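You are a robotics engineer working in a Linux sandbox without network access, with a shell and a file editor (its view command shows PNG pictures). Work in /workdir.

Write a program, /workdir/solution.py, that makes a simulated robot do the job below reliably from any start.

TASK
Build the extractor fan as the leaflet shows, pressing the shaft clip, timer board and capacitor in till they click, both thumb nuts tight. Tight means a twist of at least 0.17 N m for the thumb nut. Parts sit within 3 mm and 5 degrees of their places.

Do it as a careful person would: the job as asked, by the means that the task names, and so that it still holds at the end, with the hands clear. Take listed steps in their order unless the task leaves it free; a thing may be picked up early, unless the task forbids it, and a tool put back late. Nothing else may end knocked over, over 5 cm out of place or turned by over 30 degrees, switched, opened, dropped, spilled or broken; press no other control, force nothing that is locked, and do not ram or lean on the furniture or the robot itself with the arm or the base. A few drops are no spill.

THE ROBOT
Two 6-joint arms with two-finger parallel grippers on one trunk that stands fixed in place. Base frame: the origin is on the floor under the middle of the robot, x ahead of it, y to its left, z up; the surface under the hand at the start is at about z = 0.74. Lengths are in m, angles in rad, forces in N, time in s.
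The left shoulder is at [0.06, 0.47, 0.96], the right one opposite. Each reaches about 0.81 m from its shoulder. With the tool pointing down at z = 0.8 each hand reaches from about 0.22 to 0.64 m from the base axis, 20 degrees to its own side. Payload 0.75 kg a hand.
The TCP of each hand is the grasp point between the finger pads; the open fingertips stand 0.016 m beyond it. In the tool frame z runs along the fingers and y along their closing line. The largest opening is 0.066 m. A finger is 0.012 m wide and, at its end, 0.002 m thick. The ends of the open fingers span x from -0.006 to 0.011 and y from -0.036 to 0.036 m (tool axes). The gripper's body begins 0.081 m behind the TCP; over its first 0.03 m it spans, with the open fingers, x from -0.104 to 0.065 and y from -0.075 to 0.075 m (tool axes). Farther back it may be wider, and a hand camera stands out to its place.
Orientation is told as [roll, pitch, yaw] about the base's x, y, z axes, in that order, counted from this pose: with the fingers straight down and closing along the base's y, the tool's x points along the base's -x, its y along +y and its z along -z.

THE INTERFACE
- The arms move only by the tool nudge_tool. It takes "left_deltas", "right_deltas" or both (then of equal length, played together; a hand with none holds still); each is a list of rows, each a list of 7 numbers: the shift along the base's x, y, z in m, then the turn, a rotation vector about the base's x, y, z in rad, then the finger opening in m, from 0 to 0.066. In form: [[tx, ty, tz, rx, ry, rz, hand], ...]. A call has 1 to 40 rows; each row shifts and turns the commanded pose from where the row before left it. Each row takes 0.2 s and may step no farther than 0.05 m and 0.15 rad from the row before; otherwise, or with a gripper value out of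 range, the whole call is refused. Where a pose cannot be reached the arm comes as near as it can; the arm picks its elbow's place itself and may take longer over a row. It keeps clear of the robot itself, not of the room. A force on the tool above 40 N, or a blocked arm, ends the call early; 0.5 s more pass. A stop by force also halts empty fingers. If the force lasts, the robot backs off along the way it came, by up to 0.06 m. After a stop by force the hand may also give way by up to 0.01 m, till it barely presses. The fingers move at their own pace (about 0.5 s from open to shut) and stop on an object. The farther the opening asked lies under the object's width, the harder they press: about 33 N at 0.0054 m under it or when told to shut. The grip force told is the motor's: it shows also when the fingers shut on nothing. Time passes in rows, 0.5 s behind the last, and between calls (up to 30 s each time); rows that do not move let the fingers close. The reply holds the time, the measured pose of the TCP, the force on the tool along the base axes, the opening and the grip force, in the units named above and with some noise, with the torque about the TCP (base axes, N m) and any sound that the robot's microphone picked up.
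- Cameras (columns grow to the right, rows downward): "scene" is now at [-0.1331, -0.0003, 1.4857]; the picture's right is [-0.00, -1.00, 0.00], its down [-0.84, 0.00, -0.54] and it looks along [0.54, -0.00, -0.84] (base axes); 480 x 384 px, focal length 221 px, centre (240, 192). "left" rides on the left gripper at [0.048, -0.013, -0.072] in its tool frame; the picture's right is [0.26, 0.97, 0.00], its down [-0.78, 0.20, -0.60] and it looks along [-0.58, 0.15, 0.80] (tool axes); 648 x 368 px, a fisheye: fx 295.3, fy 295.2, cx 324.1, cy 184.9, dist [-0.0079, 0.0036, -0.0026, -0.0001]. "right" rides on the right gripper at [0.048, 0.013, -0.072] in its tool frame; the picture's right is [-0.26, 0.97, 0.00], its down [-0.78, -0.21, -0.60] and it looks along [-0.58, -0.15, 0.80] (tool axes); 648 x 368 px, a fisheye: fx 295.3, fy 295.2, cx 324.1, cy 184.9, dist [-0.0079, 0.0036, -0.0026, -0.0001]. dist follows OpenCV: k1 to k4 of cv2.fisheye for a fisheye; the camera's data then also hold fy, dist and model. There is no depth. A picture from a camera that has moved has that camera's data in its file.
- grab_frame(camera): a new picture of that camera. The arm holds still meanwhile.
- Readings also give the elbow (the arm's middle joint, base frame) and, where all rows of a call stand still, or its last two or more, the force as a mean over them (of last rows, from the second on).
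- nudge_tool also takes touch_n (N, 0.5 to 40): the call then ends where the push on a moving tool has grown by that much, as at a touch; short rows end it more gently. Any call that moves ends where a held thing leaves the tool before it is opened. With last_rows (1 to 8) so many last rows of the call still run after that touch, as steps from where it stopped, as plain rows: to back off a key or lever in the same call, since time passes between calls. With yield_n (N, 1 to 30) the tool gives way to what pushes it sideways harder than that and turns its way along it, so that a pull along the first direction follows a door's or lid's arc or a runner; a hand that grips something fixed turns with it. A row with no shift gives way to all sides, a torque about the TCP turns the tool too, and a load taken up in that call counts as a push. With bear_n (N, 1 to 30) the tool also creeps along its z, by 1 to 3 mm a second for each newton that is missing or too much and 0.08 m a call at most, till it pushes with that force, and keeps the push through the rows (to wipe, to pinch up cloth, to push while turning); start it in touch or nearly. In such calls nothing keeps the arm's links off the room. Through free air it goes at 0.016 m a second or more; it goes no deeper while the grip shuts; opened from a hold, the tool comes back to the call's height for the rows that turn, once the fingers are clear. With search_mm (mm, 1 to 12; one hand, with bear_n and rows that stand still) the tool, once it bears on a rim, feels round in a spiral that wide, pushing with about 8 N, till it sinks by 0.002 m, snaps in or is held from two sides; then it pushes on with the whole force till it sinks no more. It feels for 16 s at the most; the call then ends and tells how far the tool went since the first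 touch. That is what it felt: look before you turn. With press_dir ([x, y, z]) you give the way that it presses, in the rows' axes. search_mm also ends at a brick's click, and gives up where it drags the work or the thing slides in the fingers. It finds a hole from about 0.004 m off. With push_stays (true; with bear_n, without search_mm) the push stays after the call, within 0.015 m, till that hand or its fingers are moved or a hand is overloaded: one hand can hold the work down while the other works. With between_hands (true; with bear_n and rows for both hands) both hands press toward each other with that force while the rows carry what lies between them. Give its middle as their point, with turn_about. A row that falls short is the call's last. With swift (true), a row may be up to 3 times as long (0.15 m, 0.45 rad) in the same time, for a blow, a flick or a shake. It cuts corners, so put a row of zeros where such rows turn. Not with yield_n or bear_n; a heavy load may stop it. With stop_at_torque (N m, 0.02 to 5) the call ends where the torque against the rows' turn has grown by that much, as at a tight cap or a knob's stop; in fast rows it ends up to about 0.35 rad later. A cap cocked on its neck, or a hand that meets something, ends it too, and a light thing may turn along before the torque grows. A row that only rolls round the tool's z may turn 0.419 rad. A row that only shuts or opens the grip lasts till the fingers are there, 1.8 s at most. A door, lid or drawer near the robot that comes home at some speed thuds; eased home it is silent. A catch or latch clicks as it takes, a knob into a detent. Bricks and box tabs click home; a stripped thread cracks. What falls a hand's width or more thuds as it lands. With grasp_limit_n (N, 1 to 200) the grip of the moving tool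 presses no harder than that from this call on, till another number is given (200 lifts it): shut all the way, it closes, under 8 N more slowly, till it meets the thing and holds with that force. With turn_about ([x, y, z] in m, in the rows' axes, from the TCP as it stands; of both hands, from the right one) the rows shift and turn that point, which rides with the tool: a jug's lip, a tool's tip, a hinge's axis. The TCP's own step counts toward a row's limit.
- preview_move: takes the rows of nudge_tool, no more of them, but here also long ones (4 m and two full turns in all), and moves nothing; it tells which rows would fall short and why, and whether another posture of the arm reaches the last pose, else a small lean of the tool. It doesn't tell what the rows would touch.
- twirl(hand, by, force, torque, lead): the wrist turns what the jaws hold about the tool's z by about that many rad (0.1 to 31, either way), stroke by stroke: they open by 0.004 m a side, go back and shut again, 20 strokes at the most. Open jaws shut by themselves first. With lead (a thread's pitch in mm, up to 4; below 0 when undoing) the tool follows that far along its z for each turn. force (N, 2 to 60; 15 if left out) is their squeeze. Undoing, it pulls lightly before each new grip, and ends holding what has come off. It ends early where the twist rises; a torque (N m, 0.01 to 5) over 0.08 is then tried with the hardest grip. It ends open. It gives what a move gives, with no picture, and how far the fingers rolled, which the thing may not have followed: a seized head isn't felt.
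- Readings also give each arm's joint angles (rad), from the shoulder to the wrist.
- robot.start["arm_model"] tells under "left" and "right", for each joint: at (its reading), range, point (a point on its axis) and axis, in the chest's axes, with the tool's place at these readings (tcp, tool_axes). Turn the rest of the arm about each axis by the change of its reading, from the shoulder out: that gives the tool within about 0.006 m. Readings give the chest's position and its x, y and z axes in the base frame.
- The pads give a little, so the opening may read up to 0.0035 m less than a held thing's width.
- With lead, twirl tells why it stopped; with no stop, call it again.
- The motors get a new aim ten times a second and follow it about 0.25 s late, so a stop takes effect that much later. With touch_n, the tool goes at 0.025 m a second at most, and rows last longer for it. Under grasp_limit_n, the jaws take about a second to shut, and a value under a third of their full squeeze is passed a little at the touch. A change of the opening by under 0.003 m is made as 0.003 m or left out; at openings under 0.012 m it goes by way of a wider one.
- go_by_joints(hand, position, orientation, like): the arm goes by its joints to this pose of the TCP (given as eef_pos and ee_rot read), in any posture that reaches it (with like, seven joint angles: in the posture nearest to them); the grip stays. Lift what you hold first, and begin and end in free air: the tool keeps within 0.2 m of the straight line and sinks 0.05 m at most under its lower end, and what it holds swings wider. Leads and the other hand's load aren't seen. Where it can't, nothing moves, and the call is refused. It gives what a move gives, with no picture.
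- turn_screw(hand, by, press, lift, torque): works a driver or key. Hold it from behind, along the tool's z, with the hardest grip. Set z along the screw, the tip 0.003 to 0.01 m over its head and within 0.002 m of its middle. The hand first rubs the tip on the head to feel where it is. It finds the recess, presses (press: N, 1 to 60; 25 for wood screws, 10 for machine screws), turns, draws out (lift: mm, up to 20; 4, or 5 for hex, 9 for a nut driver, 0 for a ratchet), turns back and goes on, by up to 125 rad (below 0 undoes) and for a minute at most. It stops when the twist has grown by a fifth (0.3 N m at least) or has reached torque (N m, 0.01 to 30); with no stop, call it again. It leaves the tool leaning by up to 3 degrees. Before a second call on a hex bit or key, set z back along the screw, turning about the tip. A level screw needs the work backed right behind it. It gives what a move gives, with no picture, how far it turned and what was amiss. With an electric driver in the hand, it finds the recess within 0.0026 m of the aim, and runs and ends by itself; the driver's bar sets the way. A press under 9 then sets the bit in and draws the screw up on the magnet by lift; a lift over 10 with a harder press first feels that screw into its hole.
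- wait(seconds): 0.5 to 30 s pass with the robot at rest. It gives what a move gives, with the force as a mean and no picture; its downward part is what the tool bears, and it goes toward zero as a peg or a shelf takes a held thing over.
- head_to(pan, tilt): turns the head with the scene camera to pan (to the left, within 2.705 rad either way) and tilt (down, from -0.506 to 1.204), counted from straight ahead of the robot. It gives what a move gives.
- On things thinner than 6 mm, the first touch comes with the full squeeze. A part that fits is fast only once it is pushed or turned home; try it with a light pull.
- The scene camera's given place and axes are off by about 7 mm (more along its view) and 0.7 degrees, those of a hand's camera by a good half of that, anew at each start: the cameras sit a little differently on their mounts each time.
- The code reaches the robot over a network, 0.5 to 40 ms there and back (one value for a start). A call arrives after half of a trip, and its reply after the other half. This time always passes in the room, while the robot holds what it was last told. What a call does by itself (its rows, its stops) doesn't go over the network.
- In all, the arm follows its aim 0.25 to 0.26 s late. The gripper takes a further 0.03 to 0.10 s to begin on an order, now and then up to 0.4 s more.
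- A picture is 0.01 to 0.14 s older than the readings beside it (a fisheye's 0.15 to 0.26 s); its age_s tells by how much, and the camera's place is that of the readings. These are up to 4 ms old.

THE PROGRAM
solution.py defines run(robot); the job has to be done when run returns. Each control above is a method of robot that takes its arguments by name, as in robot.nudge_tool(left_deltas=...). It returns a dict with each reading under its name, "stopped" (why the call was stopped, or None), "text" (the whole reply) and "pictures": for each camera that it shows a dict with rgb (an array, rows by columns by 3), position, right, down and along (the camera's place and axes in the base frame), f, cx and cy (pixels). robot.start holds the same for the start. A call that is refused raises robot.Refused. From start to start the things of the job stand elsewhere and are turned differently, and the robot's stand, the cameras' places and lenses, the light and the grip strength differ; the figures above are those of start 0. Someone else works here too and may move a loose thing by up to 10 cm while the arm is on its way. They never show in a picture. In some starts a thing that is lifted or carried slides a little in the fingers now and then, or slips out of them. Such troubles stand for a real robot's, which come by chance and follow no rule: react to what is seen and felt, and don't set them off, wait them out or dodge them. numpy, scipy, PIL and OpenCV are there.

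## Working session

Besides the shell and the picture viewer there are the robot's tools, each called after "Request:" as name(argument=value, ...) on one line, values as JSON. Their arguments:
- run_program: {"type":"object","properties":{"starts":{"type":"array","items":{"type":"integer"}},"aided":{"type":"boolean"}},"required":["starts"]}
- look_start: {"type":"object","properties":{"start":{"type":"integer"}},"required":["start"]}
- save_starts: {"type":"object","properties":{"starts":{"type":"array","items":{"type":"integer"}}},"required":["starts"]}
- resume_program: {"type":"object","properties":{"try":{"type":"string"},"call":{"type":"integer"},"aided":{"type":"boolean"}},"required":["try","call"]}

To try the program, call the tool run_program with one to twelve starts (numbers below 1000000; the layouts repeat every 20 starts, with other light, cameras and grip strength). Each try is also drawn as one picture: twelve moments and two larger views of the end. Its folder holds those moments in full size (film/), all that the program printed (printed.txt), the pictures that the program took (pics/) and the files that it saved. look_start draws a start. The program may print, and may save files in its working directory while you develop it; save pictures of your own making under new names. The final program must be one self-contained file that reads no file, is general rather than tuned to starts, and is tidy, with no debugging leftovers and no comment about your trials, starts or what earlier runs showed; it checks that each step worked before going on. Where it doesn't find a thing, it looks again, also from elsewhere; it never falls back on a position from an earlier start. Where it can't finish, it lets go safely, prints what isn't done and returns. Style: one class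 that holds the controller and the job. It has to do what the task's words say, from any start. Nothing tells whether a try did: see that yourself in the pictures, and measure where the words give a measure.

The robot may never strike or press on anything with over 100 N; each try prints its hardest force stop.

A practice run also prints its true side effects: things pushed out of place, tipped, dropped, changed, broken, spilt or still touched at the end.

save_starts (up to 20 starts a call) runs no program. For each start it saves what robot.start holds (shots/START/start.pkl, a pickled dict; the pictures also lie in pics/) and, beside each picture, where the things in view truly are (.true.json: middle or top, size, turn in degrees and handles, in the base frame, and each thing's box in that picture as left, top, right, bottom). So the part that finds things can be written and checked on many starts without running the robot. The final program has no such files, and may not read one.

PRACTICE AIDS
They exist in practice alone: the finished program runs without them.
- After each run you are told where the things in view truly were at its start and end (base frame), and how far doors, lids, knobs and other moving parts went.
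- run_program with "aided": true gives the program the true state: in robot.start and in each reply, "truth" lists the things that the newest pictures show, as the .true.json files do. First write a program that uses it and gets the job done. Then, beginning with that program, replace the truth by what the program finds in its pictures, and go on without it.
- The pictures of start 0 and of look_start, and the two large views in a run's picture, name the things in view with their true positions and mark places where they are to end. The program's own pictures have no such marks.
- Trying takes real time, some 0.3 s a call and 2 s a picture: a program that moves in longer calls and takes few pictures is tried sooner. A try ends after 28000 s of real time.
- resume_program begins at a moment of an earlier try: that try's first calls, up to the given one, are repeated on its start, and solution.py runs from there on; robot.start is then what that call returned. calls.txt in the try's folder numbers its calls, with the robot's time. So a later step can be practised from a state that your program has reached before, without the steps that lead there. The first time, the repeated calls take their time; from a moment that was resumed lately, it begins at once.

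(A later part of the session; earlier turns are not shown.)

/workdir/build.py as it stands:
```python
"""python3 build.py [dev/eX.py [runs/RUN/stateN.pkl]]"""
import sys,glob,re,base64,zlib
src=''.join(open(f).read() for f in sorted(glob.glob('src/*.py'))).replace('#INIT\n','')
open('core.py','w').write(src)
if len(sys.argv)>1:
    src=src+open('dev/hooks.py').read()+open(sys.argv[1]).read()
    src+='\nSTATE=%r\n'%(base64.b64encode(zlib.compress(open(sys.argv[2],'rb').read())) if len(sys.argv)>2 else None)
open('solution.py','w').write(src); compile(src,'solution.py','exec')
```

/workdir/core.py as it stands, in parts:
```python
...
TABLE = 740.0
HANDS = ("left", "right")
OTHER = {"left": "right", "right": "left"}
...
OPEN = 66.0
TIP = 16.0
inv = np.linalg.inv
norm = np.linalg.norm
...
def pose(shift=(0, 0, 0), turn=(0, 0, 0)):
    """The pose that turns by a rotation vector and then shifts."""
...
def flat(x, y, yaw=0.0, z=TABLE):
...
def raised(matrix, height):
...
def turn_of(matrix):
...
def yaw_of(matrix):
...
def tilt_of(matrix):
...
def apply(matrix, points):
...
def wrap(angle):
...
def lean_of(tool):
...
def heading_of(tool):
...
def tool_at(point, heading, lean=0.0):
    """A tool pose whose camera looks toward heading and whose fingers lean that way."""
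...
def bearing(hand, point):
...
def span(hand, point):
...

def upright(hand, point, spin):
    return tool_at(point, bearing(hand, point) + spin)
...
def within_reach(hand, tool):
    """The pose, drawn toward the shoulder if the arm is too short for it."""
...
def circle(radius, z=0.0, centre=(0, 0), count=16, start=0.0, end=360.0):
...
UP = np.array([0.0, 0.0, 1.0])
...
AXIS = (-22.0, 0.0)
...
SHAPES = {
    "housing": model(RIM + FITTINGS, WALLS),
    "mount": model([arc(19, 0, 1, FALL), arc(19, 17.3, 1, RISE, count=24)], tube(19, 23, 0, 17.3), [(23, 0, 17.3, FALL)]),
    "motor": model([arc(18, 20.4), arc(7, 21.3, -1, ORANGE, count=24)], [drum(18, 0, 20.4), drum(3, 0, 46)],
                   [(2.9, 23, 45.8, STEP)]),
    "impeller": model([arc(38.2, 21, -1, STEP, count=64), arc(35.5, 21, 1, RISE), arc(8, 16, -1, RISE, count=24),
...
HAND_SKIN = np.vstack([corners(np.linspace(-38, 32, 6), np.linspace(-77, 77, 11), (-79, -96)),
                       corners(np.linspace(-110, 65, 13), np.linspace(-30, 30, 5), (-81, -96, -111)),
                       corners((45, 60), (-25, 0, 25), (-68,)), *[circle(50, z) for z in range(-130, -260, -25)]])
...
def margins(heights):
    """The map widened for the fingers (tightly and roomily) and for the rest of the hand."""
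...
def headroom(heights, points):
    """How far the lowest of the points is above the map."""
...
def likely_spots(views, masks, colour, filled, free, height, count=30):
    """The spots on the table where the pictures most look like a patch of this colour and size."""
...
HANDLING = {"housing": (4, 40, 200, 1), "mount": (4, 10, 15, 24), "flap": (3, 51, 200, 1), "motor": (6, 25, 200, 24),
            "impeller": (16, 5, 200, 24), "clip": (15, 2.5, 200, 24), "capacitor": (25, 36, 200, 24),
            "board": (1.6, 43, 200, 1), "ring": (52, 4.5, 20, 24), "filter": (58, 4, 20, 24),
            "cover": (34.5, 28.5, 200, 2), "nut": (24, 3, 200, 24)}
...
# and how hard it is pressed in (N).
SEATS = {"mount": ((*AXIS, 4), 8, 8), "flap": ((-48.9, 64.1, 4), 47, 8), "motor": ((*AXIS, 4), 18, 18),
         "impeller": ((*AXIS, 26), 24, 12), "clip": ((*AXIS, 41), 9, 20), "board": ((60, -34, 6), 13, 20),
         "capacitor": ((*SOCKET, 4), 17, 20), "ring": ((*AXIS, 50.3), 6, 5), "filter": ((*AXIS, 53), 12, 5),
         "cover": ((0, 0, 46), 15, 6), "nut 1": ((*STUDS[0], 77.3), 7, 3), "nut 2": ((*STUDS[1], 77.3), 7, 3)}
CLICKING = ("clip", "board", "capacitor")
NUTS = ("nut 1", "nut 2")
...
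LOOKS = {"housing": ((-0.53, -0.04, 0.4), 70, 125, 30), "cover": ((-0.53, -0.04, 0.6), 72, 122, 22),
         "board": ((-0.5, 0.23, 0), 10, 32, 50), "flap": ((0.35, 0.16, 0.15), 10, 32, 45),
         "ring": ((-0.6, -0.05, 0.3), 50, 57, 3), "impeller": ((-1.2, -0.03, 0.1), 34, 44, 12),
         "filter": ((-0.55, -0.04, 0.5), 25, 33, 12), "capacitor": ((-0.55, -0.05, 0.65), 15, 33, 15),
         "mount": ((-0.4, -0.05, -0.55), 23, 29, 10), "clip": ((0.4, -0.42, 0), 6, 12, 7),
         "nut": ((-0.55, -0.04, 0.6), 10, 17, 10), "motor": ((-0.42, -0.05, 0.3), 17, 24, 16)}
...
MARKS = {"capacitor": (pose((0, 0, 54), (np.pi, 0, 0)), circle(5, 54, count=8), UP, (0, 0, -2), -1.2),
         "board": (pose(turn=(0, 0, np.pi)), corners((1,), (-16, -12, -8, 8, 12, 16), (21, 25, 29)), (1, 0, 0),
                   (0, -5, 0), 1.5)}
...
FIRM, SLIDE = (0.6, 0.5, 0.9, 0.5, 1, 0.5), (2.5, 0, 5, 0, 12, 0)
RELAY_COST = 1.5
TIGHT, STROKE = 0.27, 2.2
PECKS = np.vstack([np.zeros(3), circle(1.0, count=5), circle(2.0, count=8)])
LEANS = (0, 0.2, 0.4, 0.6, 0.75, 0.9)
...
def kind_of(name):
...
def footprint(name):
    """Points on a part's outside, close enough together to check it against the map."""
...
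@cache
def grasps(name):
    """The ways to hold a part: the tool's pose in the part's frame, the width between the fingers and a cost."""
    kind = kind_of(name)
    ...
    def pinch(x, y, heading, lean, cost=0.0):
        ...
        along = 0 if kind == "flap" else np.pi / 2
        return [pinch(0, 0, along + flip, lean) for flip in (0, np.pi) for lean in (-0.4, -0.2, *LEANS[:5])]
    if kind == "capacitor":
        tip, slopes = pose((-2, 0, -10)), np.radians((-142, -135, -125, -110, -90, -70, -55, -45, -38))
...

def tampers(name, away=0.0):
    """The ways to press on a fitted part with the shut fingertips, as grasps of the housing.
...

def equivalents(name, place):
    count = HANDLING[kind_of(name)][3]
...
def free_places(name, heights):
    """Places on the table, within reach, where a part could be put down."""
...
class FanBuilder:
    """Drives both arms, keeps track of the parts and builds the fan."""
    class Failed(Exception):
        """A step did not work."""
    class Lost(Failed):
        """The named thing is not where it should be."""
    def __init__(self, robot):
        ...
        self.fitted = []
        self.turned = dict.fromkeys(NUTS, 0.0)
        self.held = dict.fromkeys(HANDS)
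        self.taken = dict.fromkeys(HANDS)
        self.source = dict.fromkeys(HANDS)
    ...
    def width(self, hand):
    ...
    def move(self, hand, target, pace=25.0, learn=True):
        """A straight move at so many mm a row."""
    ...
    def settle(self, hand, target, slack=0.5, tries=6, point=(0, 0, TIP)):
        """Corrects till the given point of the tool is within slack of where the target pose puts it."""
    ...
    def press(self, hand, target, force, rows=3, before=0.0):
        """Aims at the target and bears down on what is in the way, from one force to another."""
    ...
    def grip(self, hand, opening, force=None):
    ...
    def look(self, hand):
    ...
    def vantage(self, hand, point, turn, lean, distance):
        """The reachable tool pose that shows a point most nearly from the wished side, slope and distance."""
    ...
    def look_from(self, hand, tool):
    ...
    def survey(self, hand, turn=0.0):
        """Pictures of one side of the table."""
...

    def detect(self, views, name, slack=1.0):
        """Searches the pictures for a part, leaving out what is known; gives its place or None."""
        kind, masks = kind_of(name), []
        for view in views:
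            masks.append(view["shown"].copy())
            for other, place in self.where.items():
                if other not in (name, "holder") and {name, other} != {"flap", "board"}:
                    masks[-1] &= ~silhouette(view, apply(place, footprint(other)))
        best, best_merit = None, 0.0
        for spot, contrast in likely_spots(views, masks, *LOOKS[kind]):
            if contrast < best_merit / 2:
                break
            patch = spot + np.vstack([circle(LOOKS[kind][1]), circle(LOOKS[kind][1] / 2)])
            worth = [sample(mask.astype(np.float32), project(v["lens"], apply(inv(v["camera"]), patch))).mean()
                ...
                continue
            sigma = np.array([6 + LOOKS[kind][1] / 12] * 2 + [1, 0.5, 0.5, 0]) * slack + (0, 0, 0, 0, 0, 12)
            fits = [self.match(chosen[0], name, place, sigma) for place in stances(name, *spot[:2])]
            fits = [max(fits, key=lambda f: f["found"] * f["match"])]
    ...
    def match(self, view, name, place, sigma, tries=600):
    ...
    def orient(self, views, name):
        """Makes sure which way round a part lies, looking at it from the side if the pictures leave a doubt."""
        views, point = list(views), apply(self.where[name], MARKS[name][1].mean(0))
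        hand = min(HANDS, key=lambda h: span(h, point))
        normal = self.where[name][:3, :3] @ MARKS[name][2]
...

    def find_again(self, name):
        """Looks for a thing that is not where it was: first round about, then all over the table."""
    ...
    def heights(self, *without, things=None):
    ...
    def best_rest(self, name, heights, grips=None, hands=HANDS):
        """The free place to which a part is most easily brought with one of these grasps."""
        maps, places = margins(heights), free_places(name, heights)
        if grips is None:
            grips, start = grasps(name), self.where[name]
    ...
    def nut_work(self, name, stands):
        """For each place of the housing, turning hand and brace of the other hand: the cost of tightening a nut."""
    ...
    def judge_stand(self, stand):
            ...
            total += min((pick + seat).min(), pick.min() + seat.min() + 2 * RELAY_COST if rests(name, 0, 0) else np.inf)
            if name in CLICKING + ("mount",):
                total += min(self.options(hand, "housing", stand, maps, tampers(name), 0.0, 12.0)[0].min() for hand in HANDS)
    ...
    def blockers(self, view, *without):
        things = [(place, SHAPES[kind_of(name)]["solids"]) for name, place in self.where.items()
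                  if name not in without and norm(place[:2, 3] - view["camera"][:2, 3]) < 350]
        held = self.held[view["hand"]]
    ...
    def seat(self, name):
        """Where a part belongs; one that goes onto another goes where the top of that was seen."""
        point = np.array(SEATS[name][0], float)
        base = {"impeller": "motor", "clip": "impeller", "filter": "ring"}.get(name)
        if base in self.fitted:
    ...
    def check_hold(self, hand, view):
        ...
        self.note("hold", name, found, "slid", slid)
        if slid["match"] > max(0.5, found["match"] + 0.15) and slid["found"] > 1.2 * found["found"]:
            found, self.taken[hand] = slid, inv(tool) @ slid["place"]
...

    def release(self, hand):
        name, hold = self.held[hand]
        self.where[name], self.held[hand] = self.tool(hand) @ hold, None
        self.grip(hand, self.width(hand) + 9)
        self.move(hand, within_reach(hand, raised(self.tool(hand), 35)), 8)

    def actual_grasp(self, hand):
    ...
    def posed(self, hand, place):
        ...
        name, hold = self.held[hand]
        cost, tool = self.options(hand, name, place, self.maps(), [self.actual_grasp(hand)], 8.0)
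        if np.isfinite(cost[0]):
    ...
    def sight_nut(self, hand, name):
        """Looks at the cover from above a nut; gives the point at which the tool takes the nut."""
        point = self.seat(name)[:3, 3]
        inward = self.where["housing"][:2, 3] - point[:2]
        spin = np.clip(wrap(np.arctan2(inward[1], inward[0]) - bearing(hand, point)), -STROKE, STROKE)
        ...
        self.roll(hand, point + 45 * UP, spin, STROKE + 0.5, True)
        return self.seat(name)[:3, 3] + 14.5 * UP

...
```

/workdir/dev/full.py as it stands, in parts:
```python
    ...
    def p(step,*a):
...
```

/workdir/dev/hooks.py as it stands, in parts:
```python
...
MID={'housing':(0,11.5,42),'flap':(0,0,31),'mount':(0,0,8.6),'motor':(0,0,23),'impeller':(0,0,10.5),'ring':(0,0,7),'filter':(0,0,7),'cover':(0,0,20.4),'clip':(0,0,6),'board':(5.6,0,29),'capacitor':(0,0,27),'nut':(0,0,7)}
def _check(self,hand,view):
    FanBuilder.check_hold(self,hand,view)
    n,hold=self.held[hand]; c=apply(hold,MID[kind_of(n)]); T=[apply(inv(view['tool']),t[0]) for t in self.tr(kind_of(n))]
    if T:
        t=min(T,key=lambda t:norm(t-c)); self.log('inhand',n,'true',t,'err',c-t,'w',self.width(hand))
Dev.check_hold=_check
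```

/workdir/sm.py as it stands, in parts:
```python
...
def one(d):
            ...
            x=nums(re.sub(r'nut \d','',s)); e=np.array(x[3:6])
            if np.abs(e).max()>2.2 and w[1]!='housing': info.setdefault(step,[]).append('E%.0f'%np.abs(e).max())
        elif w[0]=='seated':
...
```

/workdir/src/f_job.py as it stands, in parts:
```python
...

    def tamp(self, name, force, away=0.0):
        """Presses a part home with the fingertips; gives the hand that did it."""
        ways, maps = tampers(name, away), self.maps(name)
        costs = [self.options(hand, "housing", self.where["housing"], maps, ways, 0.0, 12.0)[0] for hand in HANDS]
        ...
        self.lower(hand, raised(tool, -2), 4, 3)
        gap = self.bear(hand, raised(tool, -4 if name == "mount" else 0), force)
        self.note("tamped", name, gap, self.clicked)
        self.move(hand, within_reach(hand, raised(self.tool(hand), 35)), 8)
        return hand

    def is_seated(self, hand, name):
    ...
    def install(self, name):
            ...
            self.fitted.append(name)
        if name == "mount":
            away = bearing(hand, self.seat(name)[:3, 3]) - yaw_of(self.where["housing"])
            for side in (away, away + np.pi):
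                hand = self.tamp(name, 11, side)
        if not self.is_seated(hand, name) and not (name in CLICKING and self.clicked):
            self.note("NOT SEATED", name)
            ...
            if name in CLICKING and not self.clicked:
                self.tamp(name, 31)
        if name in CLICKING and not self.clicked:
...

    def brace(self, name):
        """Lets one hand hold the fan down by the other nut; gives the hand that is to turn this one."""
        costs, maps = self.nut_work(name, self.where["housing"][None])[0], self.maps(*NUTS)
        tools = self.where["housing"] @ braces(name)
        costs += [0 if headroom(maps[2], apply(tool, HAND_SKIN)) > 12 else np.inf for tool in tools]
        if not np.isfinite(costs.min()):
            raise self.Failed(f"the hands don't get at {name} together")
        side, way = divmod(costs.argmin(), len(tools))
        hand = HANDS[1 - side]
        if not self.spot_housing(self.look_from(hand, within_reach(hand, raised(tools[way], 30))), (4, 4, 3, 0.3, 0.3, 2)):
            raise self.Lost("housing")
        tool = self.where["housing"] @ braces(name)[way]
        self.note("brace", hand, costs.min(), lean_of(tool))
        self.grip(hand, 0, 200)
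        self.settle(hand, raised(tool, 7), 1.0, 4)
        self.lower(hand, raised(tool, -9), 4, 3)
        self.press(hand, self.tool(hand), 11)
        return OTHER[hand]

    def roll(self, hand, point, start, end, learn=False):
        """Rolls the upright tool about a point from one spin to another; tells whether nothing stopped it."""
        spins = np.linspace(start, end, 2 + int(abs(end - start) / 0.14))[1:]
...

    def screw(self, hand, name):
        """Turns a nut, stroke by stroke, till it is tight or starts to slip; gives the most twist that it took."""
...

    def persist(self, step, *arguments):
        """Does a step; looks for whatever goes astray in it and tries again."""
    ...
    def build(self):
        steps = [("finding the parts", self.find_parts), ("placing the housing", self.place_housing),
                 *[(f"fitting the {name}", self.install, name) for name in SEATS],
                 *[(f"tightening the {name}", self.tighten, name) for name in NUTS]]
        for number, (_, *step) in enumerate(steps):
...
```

View /workdir/pics/m.png

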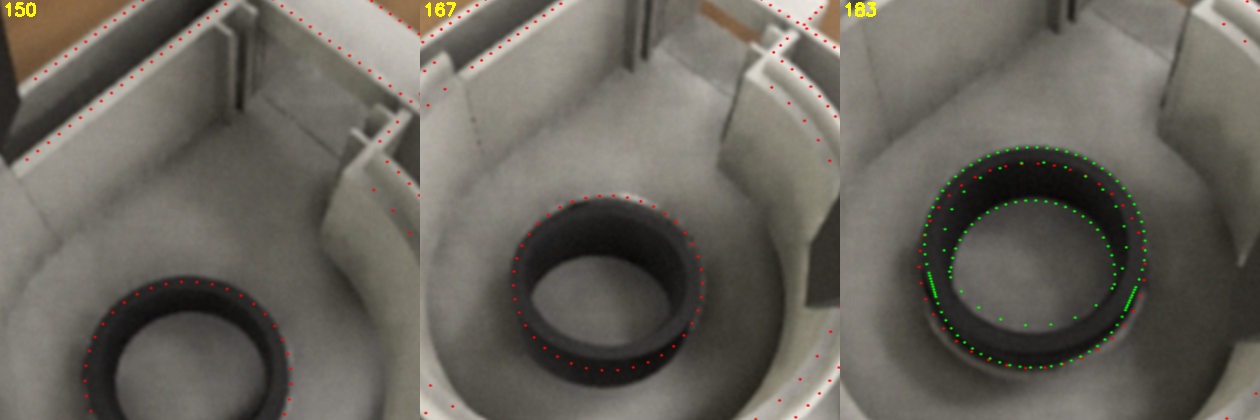

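```bash
cd /workdir && cat > dev/e11.py <<'E'
def experiment(b):
    name='mount'
    hand=b.bring(name,b.seat(name),True)
    def show(tag):
        b.look(hand); c,yaw,tilt=b.tr('mount')[0]
        b.log('###',tag,apply(inv(b.true_place('housing')),c),tilt,'w',b.width(hand),b.reading[hand+'_mean force'],'gap',b.gap(hand,tool))
    tool=b.insert(hand,name); show('inserted')
    b.bear(hand,tool,9); show('borne')
    t0=b.tool(hand); tip=apply(t0,(2,0,TIP)); far=(b.seat(name)[:3,3]-tip)*(1,1,0); axis=np.cross(UP,far)/norm(far)
    for ang in (0.07,0.14,0.2,0.05):
        b.press(hand,pose(tip,ang*axis)@pose(-tip)@t0,7,3,7); show(f'rock {ang} got %.2f'%(turn_of(b.tool(hand)@inv(t0))@axis))
    b.press(hand,b.tool(hand),1,2,7)
    b.release(hand); b.grip(hand,OPEN); show('released')
E
ls runs/024_start7/state*.pkl runs/024_start6/state*.pkl runs/024_start8/state*.pkl runs/024_start5/state*.pkl | tr '\n' ' '; python3 build.py dev/e11.py runs/024_start7/state110.pkl
```

```text
runs/024_start5/state0.pkl runs/024_start5/state135.pkl runs/024_start5/state236.pkl runs/024_start5/state290.pkl runs/024_start5/state342.pkl runs/024_start5/state396.pkl runs/024_start5/state438.pkl runs/024_start5/state483.pkl runs/024_start5/state563.pkl runs/024_start5/state603.pkl runs/024_start5/state64.pkl runs/024_start5/state649.pkl runs/024_start5/state691.pkl runs/024_start5/state732.pkl runs/024_start5/state773.pkl runs/024_start6/state0.pkl runs/024_start6/state160.pkl runs/024_start6/state235.pkl runs/024_start6/state293.pkl runs/024_start6/state345.pkl runs/024_start6/state390.pkl runs/024_start6/state450.pkl runs/024_start6/state493.pkl runs/024_start6/state578.pkl runs/024_start6/state617.pkl runs/024_start6/state65.pkl runs/024_start6/state659.pkl runs/024_start6/state705.pkl runs/024_start6/state746.pkl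 runs/024_start6/state788.pkl runs/024_start6/state903.pkl runs/024_start7/state0.pkl runs/024_start7/state110.pkl runs/024_start7/state183.pkl runs/024_start7/state234.pkl runs/024_start7/state280.pkl runs/024_start7/state325.pkl runs/024_start7/state361.pkl runs/024_start7/state407.pkl runs/024_start7/state470.pkl runs/024_start7/state512.pkl runs/024_start7/state558.pkl runs/024_start7/state62.pkl runs/024_start7/state627.pkl runs/024_start7/state668.pkl runs/024_start7/state708.pkl runs/024_start7/state833.pkl runs/024_start8/state0.pkl runs/024_start8/state112.pkl runs/024_start8/state215.pkl runs/024_start8/state269.pkl runs/024_start8/state317.pkl runs/024_start8/state363.pkl runs/024_start8/state65.pkl 
```

Request:
resume_program(try="024_start7", call=110, aided=true)

```text
start 7: the program ran to its end; ended at 329 s after 54 calls; force stops 0; side effects: wf housing is still touched; picture: runs/025_start7/film.png
truly, at the start (base frame, m): fan housing middle [0.61, 0.189, 0.782], turned -110.0 degrees; draught flap middle [0.462, -0.09, 0.781], turned -70.0 degrees; rubber motor mount middle [0.42, 0.262, 0.748], turned 81.0 degrees; fan motor middle [0.406, 0.34, 0.763], turned -105.0 degrees; blue impeller middle [0.468, 0.553, 0.75], turned -145.0 degrees; grey inlet ring middle [0.656, 0.544, 0.747], turned 96.0 degrees; round lint filter middle [0.553, -0.336, 0.747], turned -32.0 degrees; grille cover middle [0.696, -0.097, 0.76], turned -63.0 degrees; red shaft clip middle [0.423, 0.064, 0.746], turned -35.0 degrees; timer board middle [0.501, -0.076, 0.779], turned -160.0 degrees; capacitor middle [0.539, -0.214, 0.752], turned -1.0 degrees; thumb nut middle [0.592, 0.377, 0.747], turned -145.0 degrees; thumb nut middle [0.481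, 0.446, 0.747], turned -125.0 degrees; small slotted holder middle [0.483, -0.082, 0.756], turned -70.0 degrees
truly, at the end (base frame, m): fan housing middle [0.293, 0.019, 0.782], turned 180.0 degrees; draught flap middle [0.462, -0.09, 0.781], turned -70.0 degrees; rubber motor mount middle [0.315, 0.03, 0.754], turned -12.0 degrees; round lint filter middle [0.553, -0.336, 0.747], turned -32.0 degrees; grille cover middle [0.696, -0.097, 0.76], turned -63.0 degrees; red shaft clip middle [0.423, 0.064, 0.746], turned -35.0 degrees; timer board middle [0.501, -0.076, 0.779], turned -160.0 degrees; capacitor middle [0.539, -0.214, 0.752], turned -1.0 degrees; small slotted holder middle [0.483, -0.082, 0.756], turned -70.0 degrees
```

```bash
cd /workdir && grep -E "###|bear|grip" runs/025_start7/out.txt | cut -c1-140; N=$(python3 -c "
import pickle;V=pickle.load(open('runs/025_start7/views.pkl','rb'))['views'];print(tuple(v['n'] for v in V[-7:]))"); python3 dv.py 025_start7 "$N" 0.62 3
```

```text
[119 274s] grip mount 4.1 15.2 [ 1.47  0.21  1.24 -0.   -0.   -0.  ]
[144 307s] ### inserted [-22.   -0.5  15. ] 3 w 4.1 [1.99, -2.25, 7.89] gap 0.79
[145 309s] bear 6.0 [ 0.12 -0.99  0.68] [-0.63, 1.87, 8.32]
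[146 310s] bear 9 [ 0.12 -0.99  0.58] [0.5, -0.58, 7.5]
[147 312s] bear 9 [ 0.12 -1.09  0.08] [1.17, -1.94, 8.43]
[148 313s] bear 9 [ 0.23 -1.19 -0.93] [-0.88, 1.53, 10.13]
[149 315s] bear 9 [-0.09 -0.39 -0.72] [2.84, -4.41, 6.86]
[151 316s] ### borne [-22.   -0.5  14. ] 5 w 4.1 [-0.06, 0.64, 5.92] gap -0.72
[153 318s] ### rock 0.07 got 0.07 [-22.   -0.5  14. ] 4 w 4.8 [3.02, -3.47, 5.41] gap -0.87
[155 319s] ### rock 0.14 got 0.14 [-22.   -0.5  14. ] 4 w 5.2 [2.57, -3.4, 4.88] gap -1.04
[157 321s] ### rock 0.2 got 0.20 [-22.   -0.5  14. ] 3 w 5.9 [2.71, -3.22, 4.18] gap -1.26
[159 323s] ### rock 0.05 got 0.04 [-22.   -0.5  14. ] 3 w 4.4 [-3.48, 5.22, 12.3] gap -1.17
[164 329s] ### released [-22.    0.5  14. ] 3 w 65.9 [0.54, -1.54, -1.21] gap 34.27
```

View /workdir/pics/m.png

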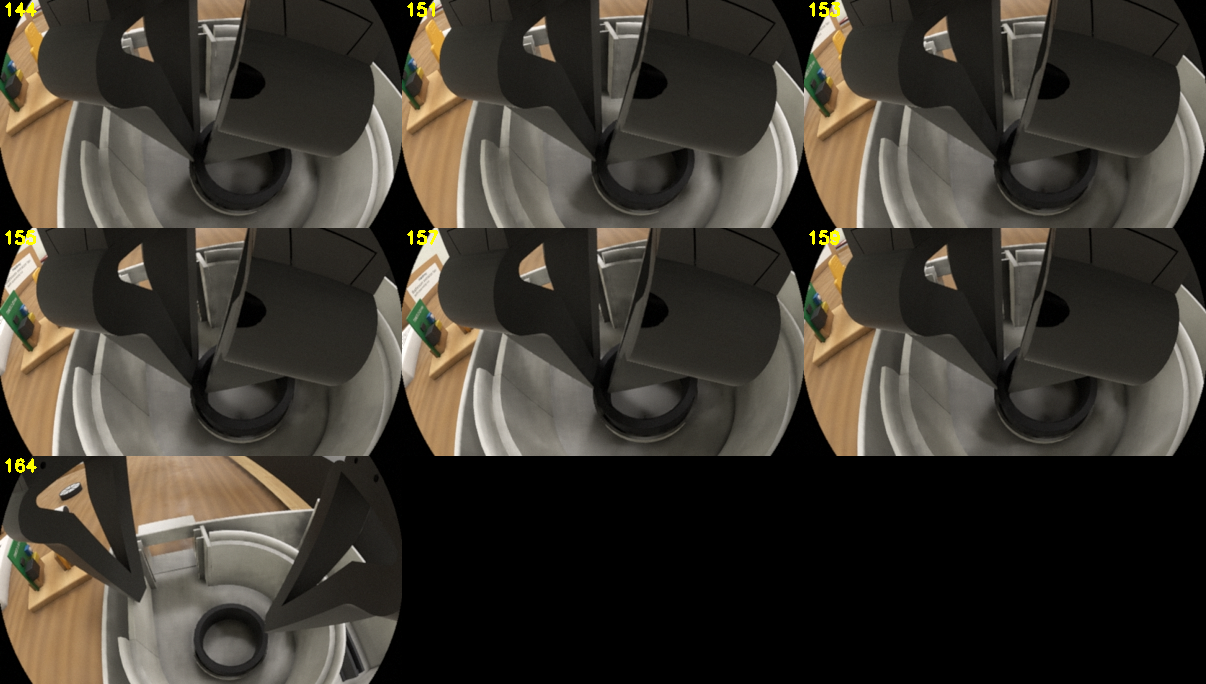

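```bash
cd /workdir && cat > dev/e11.py <<'E'
def experiment(b):
    name='mount'
    hand=b.bring(name,b.seat(name),True)
    def show(tag):
        b.look(hand); c,yaw,tilt=b.tr('mount')[0]
        b.log('###',tag,apply(inv(b.true_place('housing')),c),tilt,'w',b.width(hand),b.reading[hand+'_mean force'],'gap',b.gap(hand,tool))
    tool=b.insert(hand,name); show('inserted')
    b.bear(hand,tool,9); show('borne')
    across=2*(b.seat(name)[:3,3]-apply(tool,(2,0,TIP)))@tool[:3,1]*tool[:3,1]
    b.release(hand); show('released')
    for t in (pose(across)@tool,tool,pose(across)@tool):
        b.settle(hand,raised(t,18),0.6,4); b.move(hand,raised(t,3.5),4); b.settle(hand,raised(t,3.5),0.8,2)
        b.grip(hand,0,15); show('pinched')
        b.bear(hand,t,9); show('borne')
        b.grip(hand,b.width(hand)+9); b.move(hand,raised(b.tool(hand),20),8); show('released')
E
python3 build.py dev/e11.py runs/024_start7/state110.pkl
```

```text
(no output)
```

Request:
resume_program(try="024_start7", call=110, aided=true)

```text
start 7: the program ran to its end; ended at 383 s after 100 calls; force stops 0; side effects: none; picture: runs/026_start7/film.png
truly, at the start (base frame, m): fan housing middle [0.61, 0.189, 0.782], turned -110.0 degrees; draught flap middle [0.462, -0.09, 0.781], turned -70.0 degrees; rubber motor mount middle [0.42, 0.262, 0.748], turned 81.0 degrees; fan motor middle [0.406, 0.34, 0.763], turned -105.0 degrees; blue impeller middle [0.468, 0.553, 0.75], turned -145.0 degrees; grey inlet ring middle [0.656, 0.544, 0.747], turned 96.0 degrees; round lint filter middle [0.553, -0.336, 0.747], turned -32.0 degrees; grille cover middle [0.696, -0.097, 0.76], turned -63.0 degrees; red shaft clip middle [0.423, 0.064, 0.746], turned -35.0 degrees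; timer board middle [0.501, -0.076, 0.779], turned -160.0 degrees; capacitor middle [0.539, -0.214, 0.752], turned -1.0 degrees; thumb nut middle [0.592, 0.377, 0.747], turned -145.0 degrees; thumb nut middle [0.481, 0.446, 0.747], turned -125.0 degrees; small slotted holder middle [0.483, -0.082, 0.756], turned -70.0 degrees
truly, at the end (base frame, m): fan housing middle [0.294, 0.018, 0.782], turned 179.0 degrees; draught flap middle [0.462, -0.09, 0.781], turned -70.0 degrees; rubber motor mount middle [0.316, 0.029, 0.753], turned -11.0 degrees; round lint filter middle [0.553, -0.336, 0.747], turned -32.0 degrees; grille cover middle [0.696, -0.097, 0.76], turned -63.0 degrees; red shaft clip middle [0.423, 0.064, 0.746], turned -35.0 degrees; timer board middle [0.501, -0.076, 0.779], turned -160.0 degrees; capacitor middle [0.539, -0.214, 0.752], turned -1.0 degrees; small slotted holder middle [0.483, -0.082, 0.756], turned -70.0 degrees
```

```bash
cd /workdir && grep -E "###|bear|grip|lower" runs/026_start7/out.txt | cut -c1-140
```

```text
[124 279s] grip mount 4.1 15.4 [-0.84 -0.69 -0.52  0.   -0.   -0.  ]
[144 307s] lower [-0.41  0.44  8.68] [-1.55, 2.57, 0.78]
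[145 309s] lower [ 0.47 -1.28  6.62] [-0.3, 1.34, 3.52]
[146 310s] lower [ 0.37 -1.08  6.11] [-1.42, 2.85, 4.75]
[147 312s] bear 6.0 [ 0.17 -0.58  3.81] [1.26, -1.55, 3.93]
[148 313s] bear 10 [ 0.08  0.32 -1.1 ] [-0.77, 0.9, 10.7]
[149 315s] bear 10 [ 0.08  0.42 -1.1 ] [0.51, -0.63, 8.84]
[151 316s] ### inserted [-22.    0.5  14. ] 4 w 4.1 [-0.84, 1.6, 0.47] gap -1.11
[152 318s] bear 6.0 [-0.03  0.42 -1.1 ] [-0.18, -0.02, 7.88]
[153 319s] bear 9 [ 0.08  0.32 -1.21] [-2.1, 3.74, 15.22]
[154 321s] bear 9 [-0.02  0.42 -1.2 ] [0.54, -0.62, 8.53]
[156 322s] ### borne [-22.   -0.5  14. ] 3 w 4.1 [0.04, -0.34, 3.3] gap -1.2
[159 325s] ### released [-22.    0.5  14. ] 3 w 12.9 [0.26, -0.27, -1.2] gap 31.54
[167 335s] ### pinched [-22.21  -0.11  14.  ] 3 w 4.1 [-1.37, 2.2, 1.29] gap 3.55
[168 336s] bear 6.0 [-0.38  0.35  1.86] [-1.48, 2.13, 6.07]
[169 338s] bear 9 [-0.49  0.44  1.57] [-0.08, -0.16, 6.39]
[170 339s] bear 9 [-0.88  0.14  0.06] [-2.97, 2.88, 13.97]
[171 341s] bear 9 [-1.01  0.34  0.09] [-0.43, -1.41, 8.11]
[173 342s] ### borne [-22.   -0.5  13. ] 1 w 4.1 [-0.25, 0.76, 1.3] gap 0.48
[176 345s] ### released [-22.   -0.5  13. ] 1 w 12.9 [0.27, -0.16, -1.44] gap 22.15
[185 355s] ### pinched [-21.6   -0.26  13.  ] 1 w 3.7 [0.47, -0.92, -0.31] gap 2.38
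[186 356s] bear 6.0 [-0.22  0.22  2.29] [-0.71, 0.62, 3.87]
[187 358s] bear 9 [-0.42  0.52  2.29] [0.01, 0.89, 4.52]
[188 360s] bear 9 [-0.42  0.52  2.29] [-0.25, 0.22, 3.57]
[190 361s] ### borne [-21.6   -0.26  13.  ] 1 w 3.7 [-1.33, 1.99, 0.37] gap 2.97
[193 364s] ### released [-22.6  -0.3  13. ] 1 w 12.6 [0.43, -0.15, -1.33] gap 22.15
[202 374s] ### pinched [-21.8    0.12  13.  ] 1 w 4.1 [-0.8, 0.73, -0.13] gap 2.83
[203 376s] bear 6.0 [0.1  0.43 2.39] [-2.21, 2.71, 9.54]
[204 377s] bear 9 [0.12 0.35 1.96] [-2.32, 0.82, 12.68]
[205 379s] bear 9 [0.01 0.45 1.97] [0.84, -3.52, 6.43]
[207 380s] ### borne [-21.8    0.12  13.  ] 1 w 3.7 [-0.84, -0.58, 3.3] gap 2.35
[210 383s] ### released [-21.8    0.12  13.  ] 1 w 12.9 [0.14, -0.92, -1.25] gap 24.52
```

```bash
cd /workdir
python3 - <<'E'
from ed import *
cut('cc_parts','def tampers(','def equivalents','''def tampers(name):
    """The ways to press on a fitted part with the shut fingertips, as grasps of the housing."""
    top = np.add(SEATS[name][0], footprint(name)[:, 2].max() * UP)
    headings = (0, np.pi) if name == "board" else np.arange(12) * np.pi / 6
    return [(tool_at(top, heading, lean) @ pose((-2, 0, -TIP)), 0.0, 0.0) for heading in headings for lean in (0, 0.2)]


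@cache
def braces(name):
    """Tool poses in the housing's frame that hold the other stud, out of the way of a hand that turns this nut."""
    x, y, _ = SEATS[name][0]
    tools = [pinch((-x, -y, 75.3), heading, lean) for heading in np.arange(24) * np.pi / 12 for lean in (0.2, 0.4, 0.6, 0.75)]
    return np.array([tool for tool in tools if norm(apply(tool, HAND_SKIN)[:, :2] - (x, y), axis=1).min() > 132])


''')
cut('cc_parts','@cache\ndef grasps','    if kind == "capacitor"','''def pinch(tips, heading, lean, ahead=2.0):
    """The tool pose that has the pads round an upright line, with the fingertips reaching down to this point of it."""
    return tool_at(tips + (7 * np.cos(lean) + 5.5 * abs(np.sin(lean))) * UP, heading, lean) @ pose((-ahead, 0, -9))


@cache
def grasps(name):
    """The ways to hold a part: the tool's pose in the part's frame, the width between the fingers and a cost."""
    kind = kind_of(name)
    width, tips = HANDLING[kind][:2]

    def grasp(x, y, heading, lean, cost=0.0):
        return pinch((x, y, tips), heading, lean, 0 if kind == "nut" else 2), width, cost

    if kind == "housing":
        return [grasp(AXIS[0] + 54 * np.cos(a), 54 * np.sin(a), a + side, lean, 1.5 * a * a)
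                for a in np.linspace(-0.9, 0.9, 7) for side in (-np.pi / 2, np.pi / 2) for lean in LEANS[:5]]
    if kind in ("flap", "board"):
        along = 0 if kind == "flap" else np.pi / 2
        return [grasp(0, 0, along + flip, lean) for flip in (0, np.pi) for lean in (-0.4, -0.2, *LEANS[:5])]
''')
sub('cc_parts','return [pinch(0, ','return [grasp(0, ',0)
sub('cc_parts','TIGHT, STROKE = 0.27, 2.2','TIGHT, SNUG, STROKE = 0.28, 0.215, 2.2')
sub('cc_parts','"mount": ((*AXIS, 4), 8, 8)','"mount": ((*AXIS, 4), 8, 10)')
sub('de_plan','if name in CLICKING + ("mount",):','if name in CLICKING:')
sub('de_plan','''        maps, places = margins(heights), free_places(name, heights)
''','''        maps, places = margins(heights - (0 if grips is None else LEEWAY)), free_places(name, heights)
''')
sub('cc_parts','RELAY_COST = 1.5','RELAY_COST, LEEWAY = 1.5, 3.0')
sub('e_handle','place, self.maps(), [self.actual_grasp(hand)], 8.0)','place, margins(self.heights() - LEEWAY), [self.actual_grasp(hand)], 8.0)')
sub('e_handle','slid["found"] > 1.2 * found["found"]:','slid["found"] > 1.2 * found["found"] + 4:')
sub('d_robot','''        self.turned = dict.fromkeys(NUTS, 0.0)
''','''        self.turned = dict.fromkeys(NUTS, 0.0)
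        self.twists = {name: [] for name in NUTS}
''')
# ---- job
sub('f_job','''    def tamp(self, name, force, away=0.0):
        """Presses a part home with the fingertips; gives the hand that did it."""
        ways, maps = tampers(name, away), self.maps(name)''','''    def level_mount(self, hand, tool):
        """Presses the mount down all round, by taking its wall on the far side and on the near side again."""
        across = 2 * (self.seat("mount")[:3, 3] - apply(tool, (2, 0, TIP))) @ tool[:3, 1] * tool[:3, 1]
        for side in (pose(across) @ tool, tool):
            self.settle(hand, raised(side, 18), 0.6, 4)
            self.move(hand, raised(side, 3.5), 4)
            self.settle(hand, raised(side, 3.5), 0.8, 2)
            self.grip(hand, 0, HANDLING["mount"][2])
            gap = self.bear(hand, side, SEATS["mount"][2])
            self.note("tamped", "mount", gap, self.width(hand))
            self.let_go(hand)

    def tamp(self, name):
        """Presses on a part with the fingertips till it clicks."""
        ways, maps = tampers(name), self.maps(name)''')
sub('f_job','''        gap = self.bear(hand, raised(tool, -4 if name == "mount" else 0), force)
        self.note("tamped", name, gap, self.clicked)
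        self.move(hand, within_reach(hand, raised(self.tool(hand), 35)), 8)
        return hand
''','''        gap = self.bear(hand, tool, 31)
        self.note("tamped", name, gap, self.clicked)
        self.let_go(hand)
''')
sub('e_handle','''        self.grip(hand, self.width(hand) + 9)
        self.move(hand, within_reach(hand, raised(self.tool(hand), 35)), 8)
''','''        self.let_go(hand)
''')
sub('e_handle','''    def release(self, hand):''','''    def let_go(self, hand, room=9.0):
        self.grip(hand, self.width(hand) + room)
        self.move(hand, within_reach(hand, raised(self.tool(hand), 35)), 8)

    def release(self, hand):''')
sub('f_job','''        if name == "mount":
            away = bearing(hand, self.seat(name)[:3, 3]) - yaw_of(self.where["housing"])
            for side in (away, away + np.pi):
                hand = self.tamp(name, 11, side)
''','''            if name == "mount":
                self.level_mount(hand, tool)
''')
sub('f_job','self.tamp(name, 31)','self.tamp(name)')
cut('f_job','    def brace(','    def roll(','''    def brace(self, name):
        """Lets one hand hold the fan by the other stud; gives the hand that is to turn this nut."""
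        costs, maps = self.nut_work(name, self.where["housing"][None])[0], self.maps(*NUTS)
        tools = self.where["housing"] @ braces(name)
        costs += [0 if headroom(maps[2], apply(tool, HAND_SKIN)) > 12 else np.inf for tool in tools]
        if not np.isfinite(costs.min()):
            raise self.Failed(f"the hands don't get at {name} together")
        side, way = divmod(costs.argmin(), len(tools))
        hand = HANDS[1 - side]
        if not self.spot_housing(self.look_from(hand, within_reach(hand, raised(tools[way], 30))), (4, 4, 3, 0.3, 0.3, 2)):
            raise self.Lost("housing")
        tool = self.where["housing"] @ braces(name)[way]
        self.opening[hand] = 38.0
        self.settle(hand, raised(tool, 15), 0.8, 4)
        self.settle(hand, tool, 0.8, 4)
        self.grip(hand, 0, 200)
        self.note("brace", hand, costs.min(), lean_of(tool), self.width(hand), self.tool(hand)[:3, 3] - tool[:3, 3])
        self.press(hand, self.tool(hand), 9)
        return OTHER[hand]

''')
cut('f_job','    def screw(','    def persist(','''    def stroke(self, hand, name, point, idle):
        """Turns a nut as far as the wrist goes; tells whether the fingers got there before it held them back."""
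        spin, twists = STROKE, self.twists[name]
        twists.append(0.0)
        while spin > 0.01 - STROKE:
            step = min(0.15 if max(twists) > 0.13 else 0.3 if self.turned[name] > 32 else 1.1, spin + STROKE)
            if not self.roll(hand, point, spin, spin - step):
                return False
            spin, self.turned[name] = spin - step, self.turned[name] + step
            twist = self.reading[hand + "_torque"][2] - idle
            twists[-1] = max(twists[-1], twist)
            self.note("turn", name, self.turned[name], spin, twist, self.width(hand), self.tool(hand)[:3, 3] - point, self.reading[OTHER[hand] + "_mean force"])
            slipping = twists[-1] > max(twist + 0.06, 0.16) or norm((self.tool(hand)[:3, 3] - point)[:2]) > 3.2
            if twist > TIGHT or slipping:
                return False
        return True

    def is_tight(self, name):
        """Whether a nut has taken the full twist once, or nearly that in two grips."""
        return any(twist > TIGHT for twist in self.twists[name]) or sum(twist > SNUG for twist in self.twists[name]) > 1

    def screw(self, hand, name):
        """Turns a nut, stroke by stroke, till it is tight or the fingers keep slipping."""
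        point = middle = self.sight_nut(hand, name)
        self.roll(hand, point + 18 * UP, STROKE + 0.5, STROKE)
        idle, slips = np.mean([self.call("wait", seconds=0.5)[hand + "_torque"][2] for _ in range(8)]), 0
        while self.turned[name] < 70 and slips < 3:
            self.settle(hand, upright(hand, middle, STROKE), 0.6, 4)
            if self.grip(hand, 0, 200) < 19:
                self.note("slipped", self.width(hand))
                return
            if self.stroke(hand, name, point, idle):
                middle = np.r_[apply(self.tool(hand), (0, 0, 8))[:2], point[2]]
            else:
                slips += 1
            if self.is_tight(name):
                return
            self.grip(hand, 38)
            self.roll(hand, middle, wrap(heading_of(self.tool(hand)) - bearing(hand, point)), STROKE, True)

    def fasten(self, name):
        """Puts a thumb nut on its stud and screws it tight while the other hand holds the fan."""
        for _ in range(4):
            self.install(name)
            hand = self.brace(name)
            try:
                self.screw(hand, name)
            finally:
                for each in (hand, OTHER[hand]):
                    self.let_go(each, 14)
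            self.note("tightened", name, np.array(self.twists[name][-4:]), max(self.twists[name], default=0.0))
            if self.is_tight(name):
                return
        raise self.Failed(f"the {name} does not get tight")

''')
sub('f_job','''                 *[(f"fitting the {name}", self.install, name) for name in SEATS],
                 *[(f"tightening the {name}", self.tighten, name) for name in NUTS]]''','''                 *[(f"fitting the {name}", self.fasten if name in NUTS else self.install, name) for name in SEATS]]''')
s=open('dev/hooks.py').read()
i=s.index('def _check(')
s=s[:i]+'''def _check(self,hand,view):
    FanBuilder.check_hold(self,hand,view)
    n,hold=self.held[hand]; P=view['tool']@hold; c=apply(P,MID[kind_of(n)]); T=self.tr(kind_of(n))
    if T:
        t=min(T,key=lambda t:norm(t[0]-c)); e=c-t[0]
        if n!='housing' and self.tr('housing') and norm(c[:2]-self.where['housing'][:2,3])<130:
            F=dict(self.views[-1].get('fits',[])); e[:2]-=(apply(self.where['housing'],MID['housing'])-self.tr('housing')[0][0])[:2]
        else: e[:2]=0
        self.log('inhand',n,'below tcp',view['tool'][2,3]-t[0][2],'tilt',t[2],np.degrees(tilt_of(P)),'err',e,'w',self.width(hand))
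Dev.check_hold=_check
'''
open('dev/hooks.py','w').write(s)
s=open('sm.py').read()
s=s.replace("if np.abs(e).max()>2.2 and w[1]!='housing': info.setdefault(step,[]).append('E%.0f'%np.abs(e).max())","if (abs(e[2])>2.2 or abs(x[1]-x[2])>3.5) and w[1]!='housing': info.setdefault(step,[]).append('E%.0f/%.0f'%(e[2],x[2]-x[1]))")
open('sm.py','w').write(s)
E
grep -n "pinch(" src/*.py | cut -c1-150; sed -n '/def is_seated/,/def brace/p' src/f_job.py
```

```text
src/cc_parts.py:62:def pinch(tips, heading, lean, ahead=2.0):
src/cc_parts.py:74:        return pinch((x, y, tips), heading, lean, 0 if kind == "nut" else 2), width, cost
src/cc_parts.py:109:    tools = [pinch((-x, -y, 75.3), heading, lean) for heading in np.arange(24) * np.pi / 12 for lean in (0.2, 0.4, 0.6, 0.75)]
    def is_seated(self, hand, name):
        """Looks at a part that has been let go, from elsewhere too if need be; tells whether it is in its seat."""
        self.grip(hand, OPEN)
        seat, place = self.where["housing"] @ pose(SEATS[name][0]), self.where[name]
        for turn in (None, 0.0, 1.2, -1.2):
            tool = None if turn is None else self.vantage(hand, seat[:3, 3], turn, 0, 170)
            view = self.look(hand) if tool is None else self.look_from(hand, tool)
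            self.where[name] = place
            self.spot_housing(view, (2, 2, 1, 0.3, 0.3, 1))
            if self.spot(view, name, (1.5, 1.5, 1, 1.5, 1.5, 1.5), 0.3):
                error = inv(self.where["housing"] @ pose(SEATS[name][0])) @ self.where[name]
                self.note("seated", name, error[:3, 3], np.degrees(tilt_of(error)))
                if norm(error[:3, 3]) < 4.5 and tilt_of(error) < 0.12:
                    return True
        return False

    def install(self, name):
        """Fetches a part, puts it into its seat, presses it home and checks it."""
        hand = next((h for h in HANDS if self.held[h]), min(HANDS, key=lambda h: span(h, self.seat(name)[:3, 3])))
        if name not in self.fitted:
            hand = hand if self.held[hand] else self.bring(name, self.seat(name), True)
            tool = self.insert(hand, name)
            gap = self.bear(hand, tool, SEATS[name][2])
            if gap > 2.5 and name not in ("mount", *NUTS):
                gap = self.bear(hand, tool, 26)
            self.note("pressed", name, gap, self.clicked)
            self.release(hand)
            self.fitted.append(name)
            if name == "mount":
                self.level_mount(hand, tool)
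        if not self.is_seated(hand, name) and not (name in CLICKING and self.clicked):
            self.note("NOT SEATED", name)
            if name not in CLICKING:
                raise self.Failed(f"the {name} is not in its seat")
        for _ in range(2):
            if name in CLICKING and not self.clicked:
                self.tamp(name)
        if name in CLICKING and not self.clicked:
            raise self.Failed(f"the {name} does not click")

    def brace(self, name):
```

```bash
cd /workdir && python3 - <<'E'
from ed import *
cut('f_job','    def is_seated(','    def brace(','''    def is_seated(self, hand, name):
        """Looks at a part that has been let go, from elsewhere too if need be; tells whether it is in its seat."""
        self.grip(hand, OPEN)
        place, height = self.where[name], SEATS[name][1] if name in CLICKING else 4
        for turn in (None, 0.0, 1.2, -1.2):
            tool = None if turn is None else self.vantage(hand, place[:3, 3], turn, 0, 170)
            view = self.look(hand) if tool is None else self.look_from(hand, tool)
            self.spot_housing(view, (2, 2, 1, 0.3, 0.3, 1))
            if self.spot(view, name, (1.5, 1.5, 1, 1.5, 1.5, 1.5), 0.3):
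                error = inv(self.seat(name)) @ self.where[name]
                self.note("seated", name, error[:3, 3], np.degrees(tilt_of(error)))
                if norm(error[:2, 3]) < 4 and -4 < error[2, 3] < height and tilt_of(error) < 0.12:
                    return True
        return False

    def put_in(self, name):
        """Fetches a part, puts it into its seat and presses on it; gives the hand that did it."""
        hand = next((h for h in HANDS if self.held[h]), None) or self.bring(name, self.seat(name), True)
        tool = self.insert(hand, name)
        gap = self.bear(hand, tool, SEATS[name][2])
        if gap > 2.5 and name not in ("mount", *NUTS):
            gap = self.bear(hand, tool, 26)
        self.note("pressed", name, gap, self.clicked)
        self.release(hand)
        self.fitted.append(name)
        if name == "mount":
            self.level_mount(hand, tool)
        return hand

    def install(self, name):
        """Fits a part, anew if it does not sit right, and sees to it that it clicks if it should."""
        for _ in range(3):
            hand = nearest_hand(self.where[name][:3, 3]) if name in self.fitted else self.put_in(name)
            if self.is_seated(hand, name) or self.clicked:
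                break
            self.note("NOT SEATED", name)
            if not self.turned.get(name):
                self.fitted.remove(name)
        else:
            raise self.Failed(f"the {name} is not in its seat")
        for _ in range(2):
            if name in CLICKING and not self.clicked:
                self.tamp(name)
        if name in CLICKING and not self.clicked:
            raise self.Failed(f"the {name} does not click")

''')
sub('a_geom','def upright(','''def nearest_hand(point):
    return min(HANDS, key=lambda hand: span(hand, point))


def upright(''')
sub('dd_survey','min(HANDS, key=lambda h: span(h, point))','nearest_hand(point)',0)
sub('e_handle','''        base = {"impeller"''','''        point[2] -= min(self.turned.get(name, 0) * PITCH / (2 * np.pi), THREAD)
        base = {"impeller"''')
sub('cc_parts','TIGHT, SNUG, STROKE = 0.28, 0.215, 2.2','TIGHT, SNUG, STROKE, PITCH, THREAD = 0.28, 0.215, 2.2, 0.8, 5.0')
sub('f_job','''        point = self.seat(name)[:3, 3]
        inward''','''        point = apply(self.where["housing"], SEATS[name][0])
        inward''')
sub('f_job','return self.seat(name)[:3, 3] + 14.5 * UP','return apply(self.where["housing"], SEATS[name][0]) + 14.5 * UP')
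sub('f_job','''                    self.let_go(each, 14)
''','''                    self.let_go(each, 14)
                self.where[name] = self.seat(name)
''')
# ---- looking for the closed fan
sub('dd_survey','''    def detect(self, views, name, slack=1.0):
        """Searches the pictures for a part, leaving out what is known; gives its place or None."""
        kind, masks = kind_of(name), []
''','''    def detect(self, views, name, slack=1.0):
        """Searches the pictures for a part, leaving out what is known; gives its place or None."""
        kind, masks = kind_of(name), []
        colour, filled, free, height = LOOKS[kind]
        lift = SEATS[name][0][2] if name in self.fitted else 0
        unknown = {name, "holder"} | ({"flap", "board"} if name in ("flap", "board") else set())
        unknown |= {"housing", *self.fitted} if name in ("housing", *self.fitted) else set()
''')
sub('dd_survey','''if other not in (name, "holder") and {name, other} != {"flap", "board"}:''','''if other not in unknown:''')
sub('dd_survey','likely_spots(views, masks, *LOOKS[kind])','likely_spots(views, masks, colour, filled, free, height + lift)')
sub('dd_survey','np.vstack([circle(LOOKS[kind][1]), circle(LOOKS[kind][1] / 2)])','np.vstack([circle(filled), circle(filled / 2)])')
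sub('dd_survey','[6 + LOOKS[kind][1] / 12]','[6 + filled / 12]')
sub('dd_survey','fits = [self.match(chosen[0], name, place, sigma) for place','fits = [self.match(chosen[0], name, raised(place, lift), sigma) for place')
cut('dd_survey','    def find_again(',None,'''    def search(self, point):
        """Takes more and more pictures: first round about a point, then all over the table."""
        hand, views = nearest_hand(point), []
        for turn in (0, 0.9, -0.9):
            tool = self.vantage(hand, point, turn, 0, 300)
            if tool is not None:
                views.append(self.look_from(hand, tool))
                yield views
        for each in (hand, OTHER[hand]):
            views += self.survey(each)
            yield views

    def find_again(self, name):
        """Looks for a thing that is not where it was; the closed fan is known by its cover."""
        sought = "cover" if name == "housing" and "cover" in self.fitted else name
        last = self.where[sought]
        for views in self.search(np.r_[apply(last, footprint(sought).mean(0))[:2], TABLE]):
            place = self.detect(views, sought, 2.0 if name == "housing" else 1.0)
            if place is None:
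                continue
            self.note("found again", name, place[:3, 3] - last[:3, 3])
            if sought != name:
                place = max(equivalents(sought, place), key=lambda p: p[:3, 0] @ last[:3, 0]) @ inv(last) @ self.where[name]
            self.put(name, flat(*place[:2, 3], yaw_of(place)) if name == "housing" else place)
            if name in MARKS:
                self.orient(views, name)
            return
        raise self.Failed(f"the {name} can't be found")
''')
sub('e_handle','''        things = [(place, SHAPES[kind_of(name)]["solids"]) for name, place in self.where.items()
''','''        if "cover" in without and "cover" in self.fitted:
            without = set(without) | {"housing", *self.fitted} - set(NUTS)
        things = [(place, SHAPES[kind_of(name)]["solids"]) for name, place in self.where.items()
''')
E
python3 build.py; cat > t48.py <<'E'
from dv import *
import time
b,V=load('024_start5'); v0=[v for v in V if v['n']==878][0]
b.where=dict(v0['where']); b.fitted=v0['fitted']; b.note=lambda *a:print(*a)
W=[feat(v) for v in V if v['n']>878]
for k in (1,2,3):
    t=time.time(); p=b.detect(W[:k],'cover',2.0); print(k,None if p is None else (p[:3,3],np.degrees(yaw_of(p))),b.where['cover'][:3,3],time.time()-t)
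E
python3 t48.py
```

```text
candidate cover [298.  52.] 0.3843679 [0.87]
1 (array([290.09,  61.47, 786.99]), np.float64(61.65341938229345)) [310.25  60.33 786.85] 0.6131308078765869
candidate cover [298.  58.] 0.63520455 [0.87, 0.78]
candidate cover [340. 118.] 0.2747654 [0.35, 0.33]
2 (array([290.1 ,  61.47, 786.99]), np.float64(61.65328285977201)) [310.25  60.33 786.85] 1.3977129459381104
candidate cover [298.  52.] 0.66799784 [0.84, 0.87]
candidate cover [712.  10.] 0.5506449 [0.32, 0.15]
candidate cover [340. 112.] 0.3307231 [0.78, 0.87]
candidate cover [682.  76.] 0.3101013 [0.26]
3 (array([289.67,  61.08, 786.55]), np.float64(61.598953362581355)) [310.25  60.33 786.85] 2.7021780014038086
```

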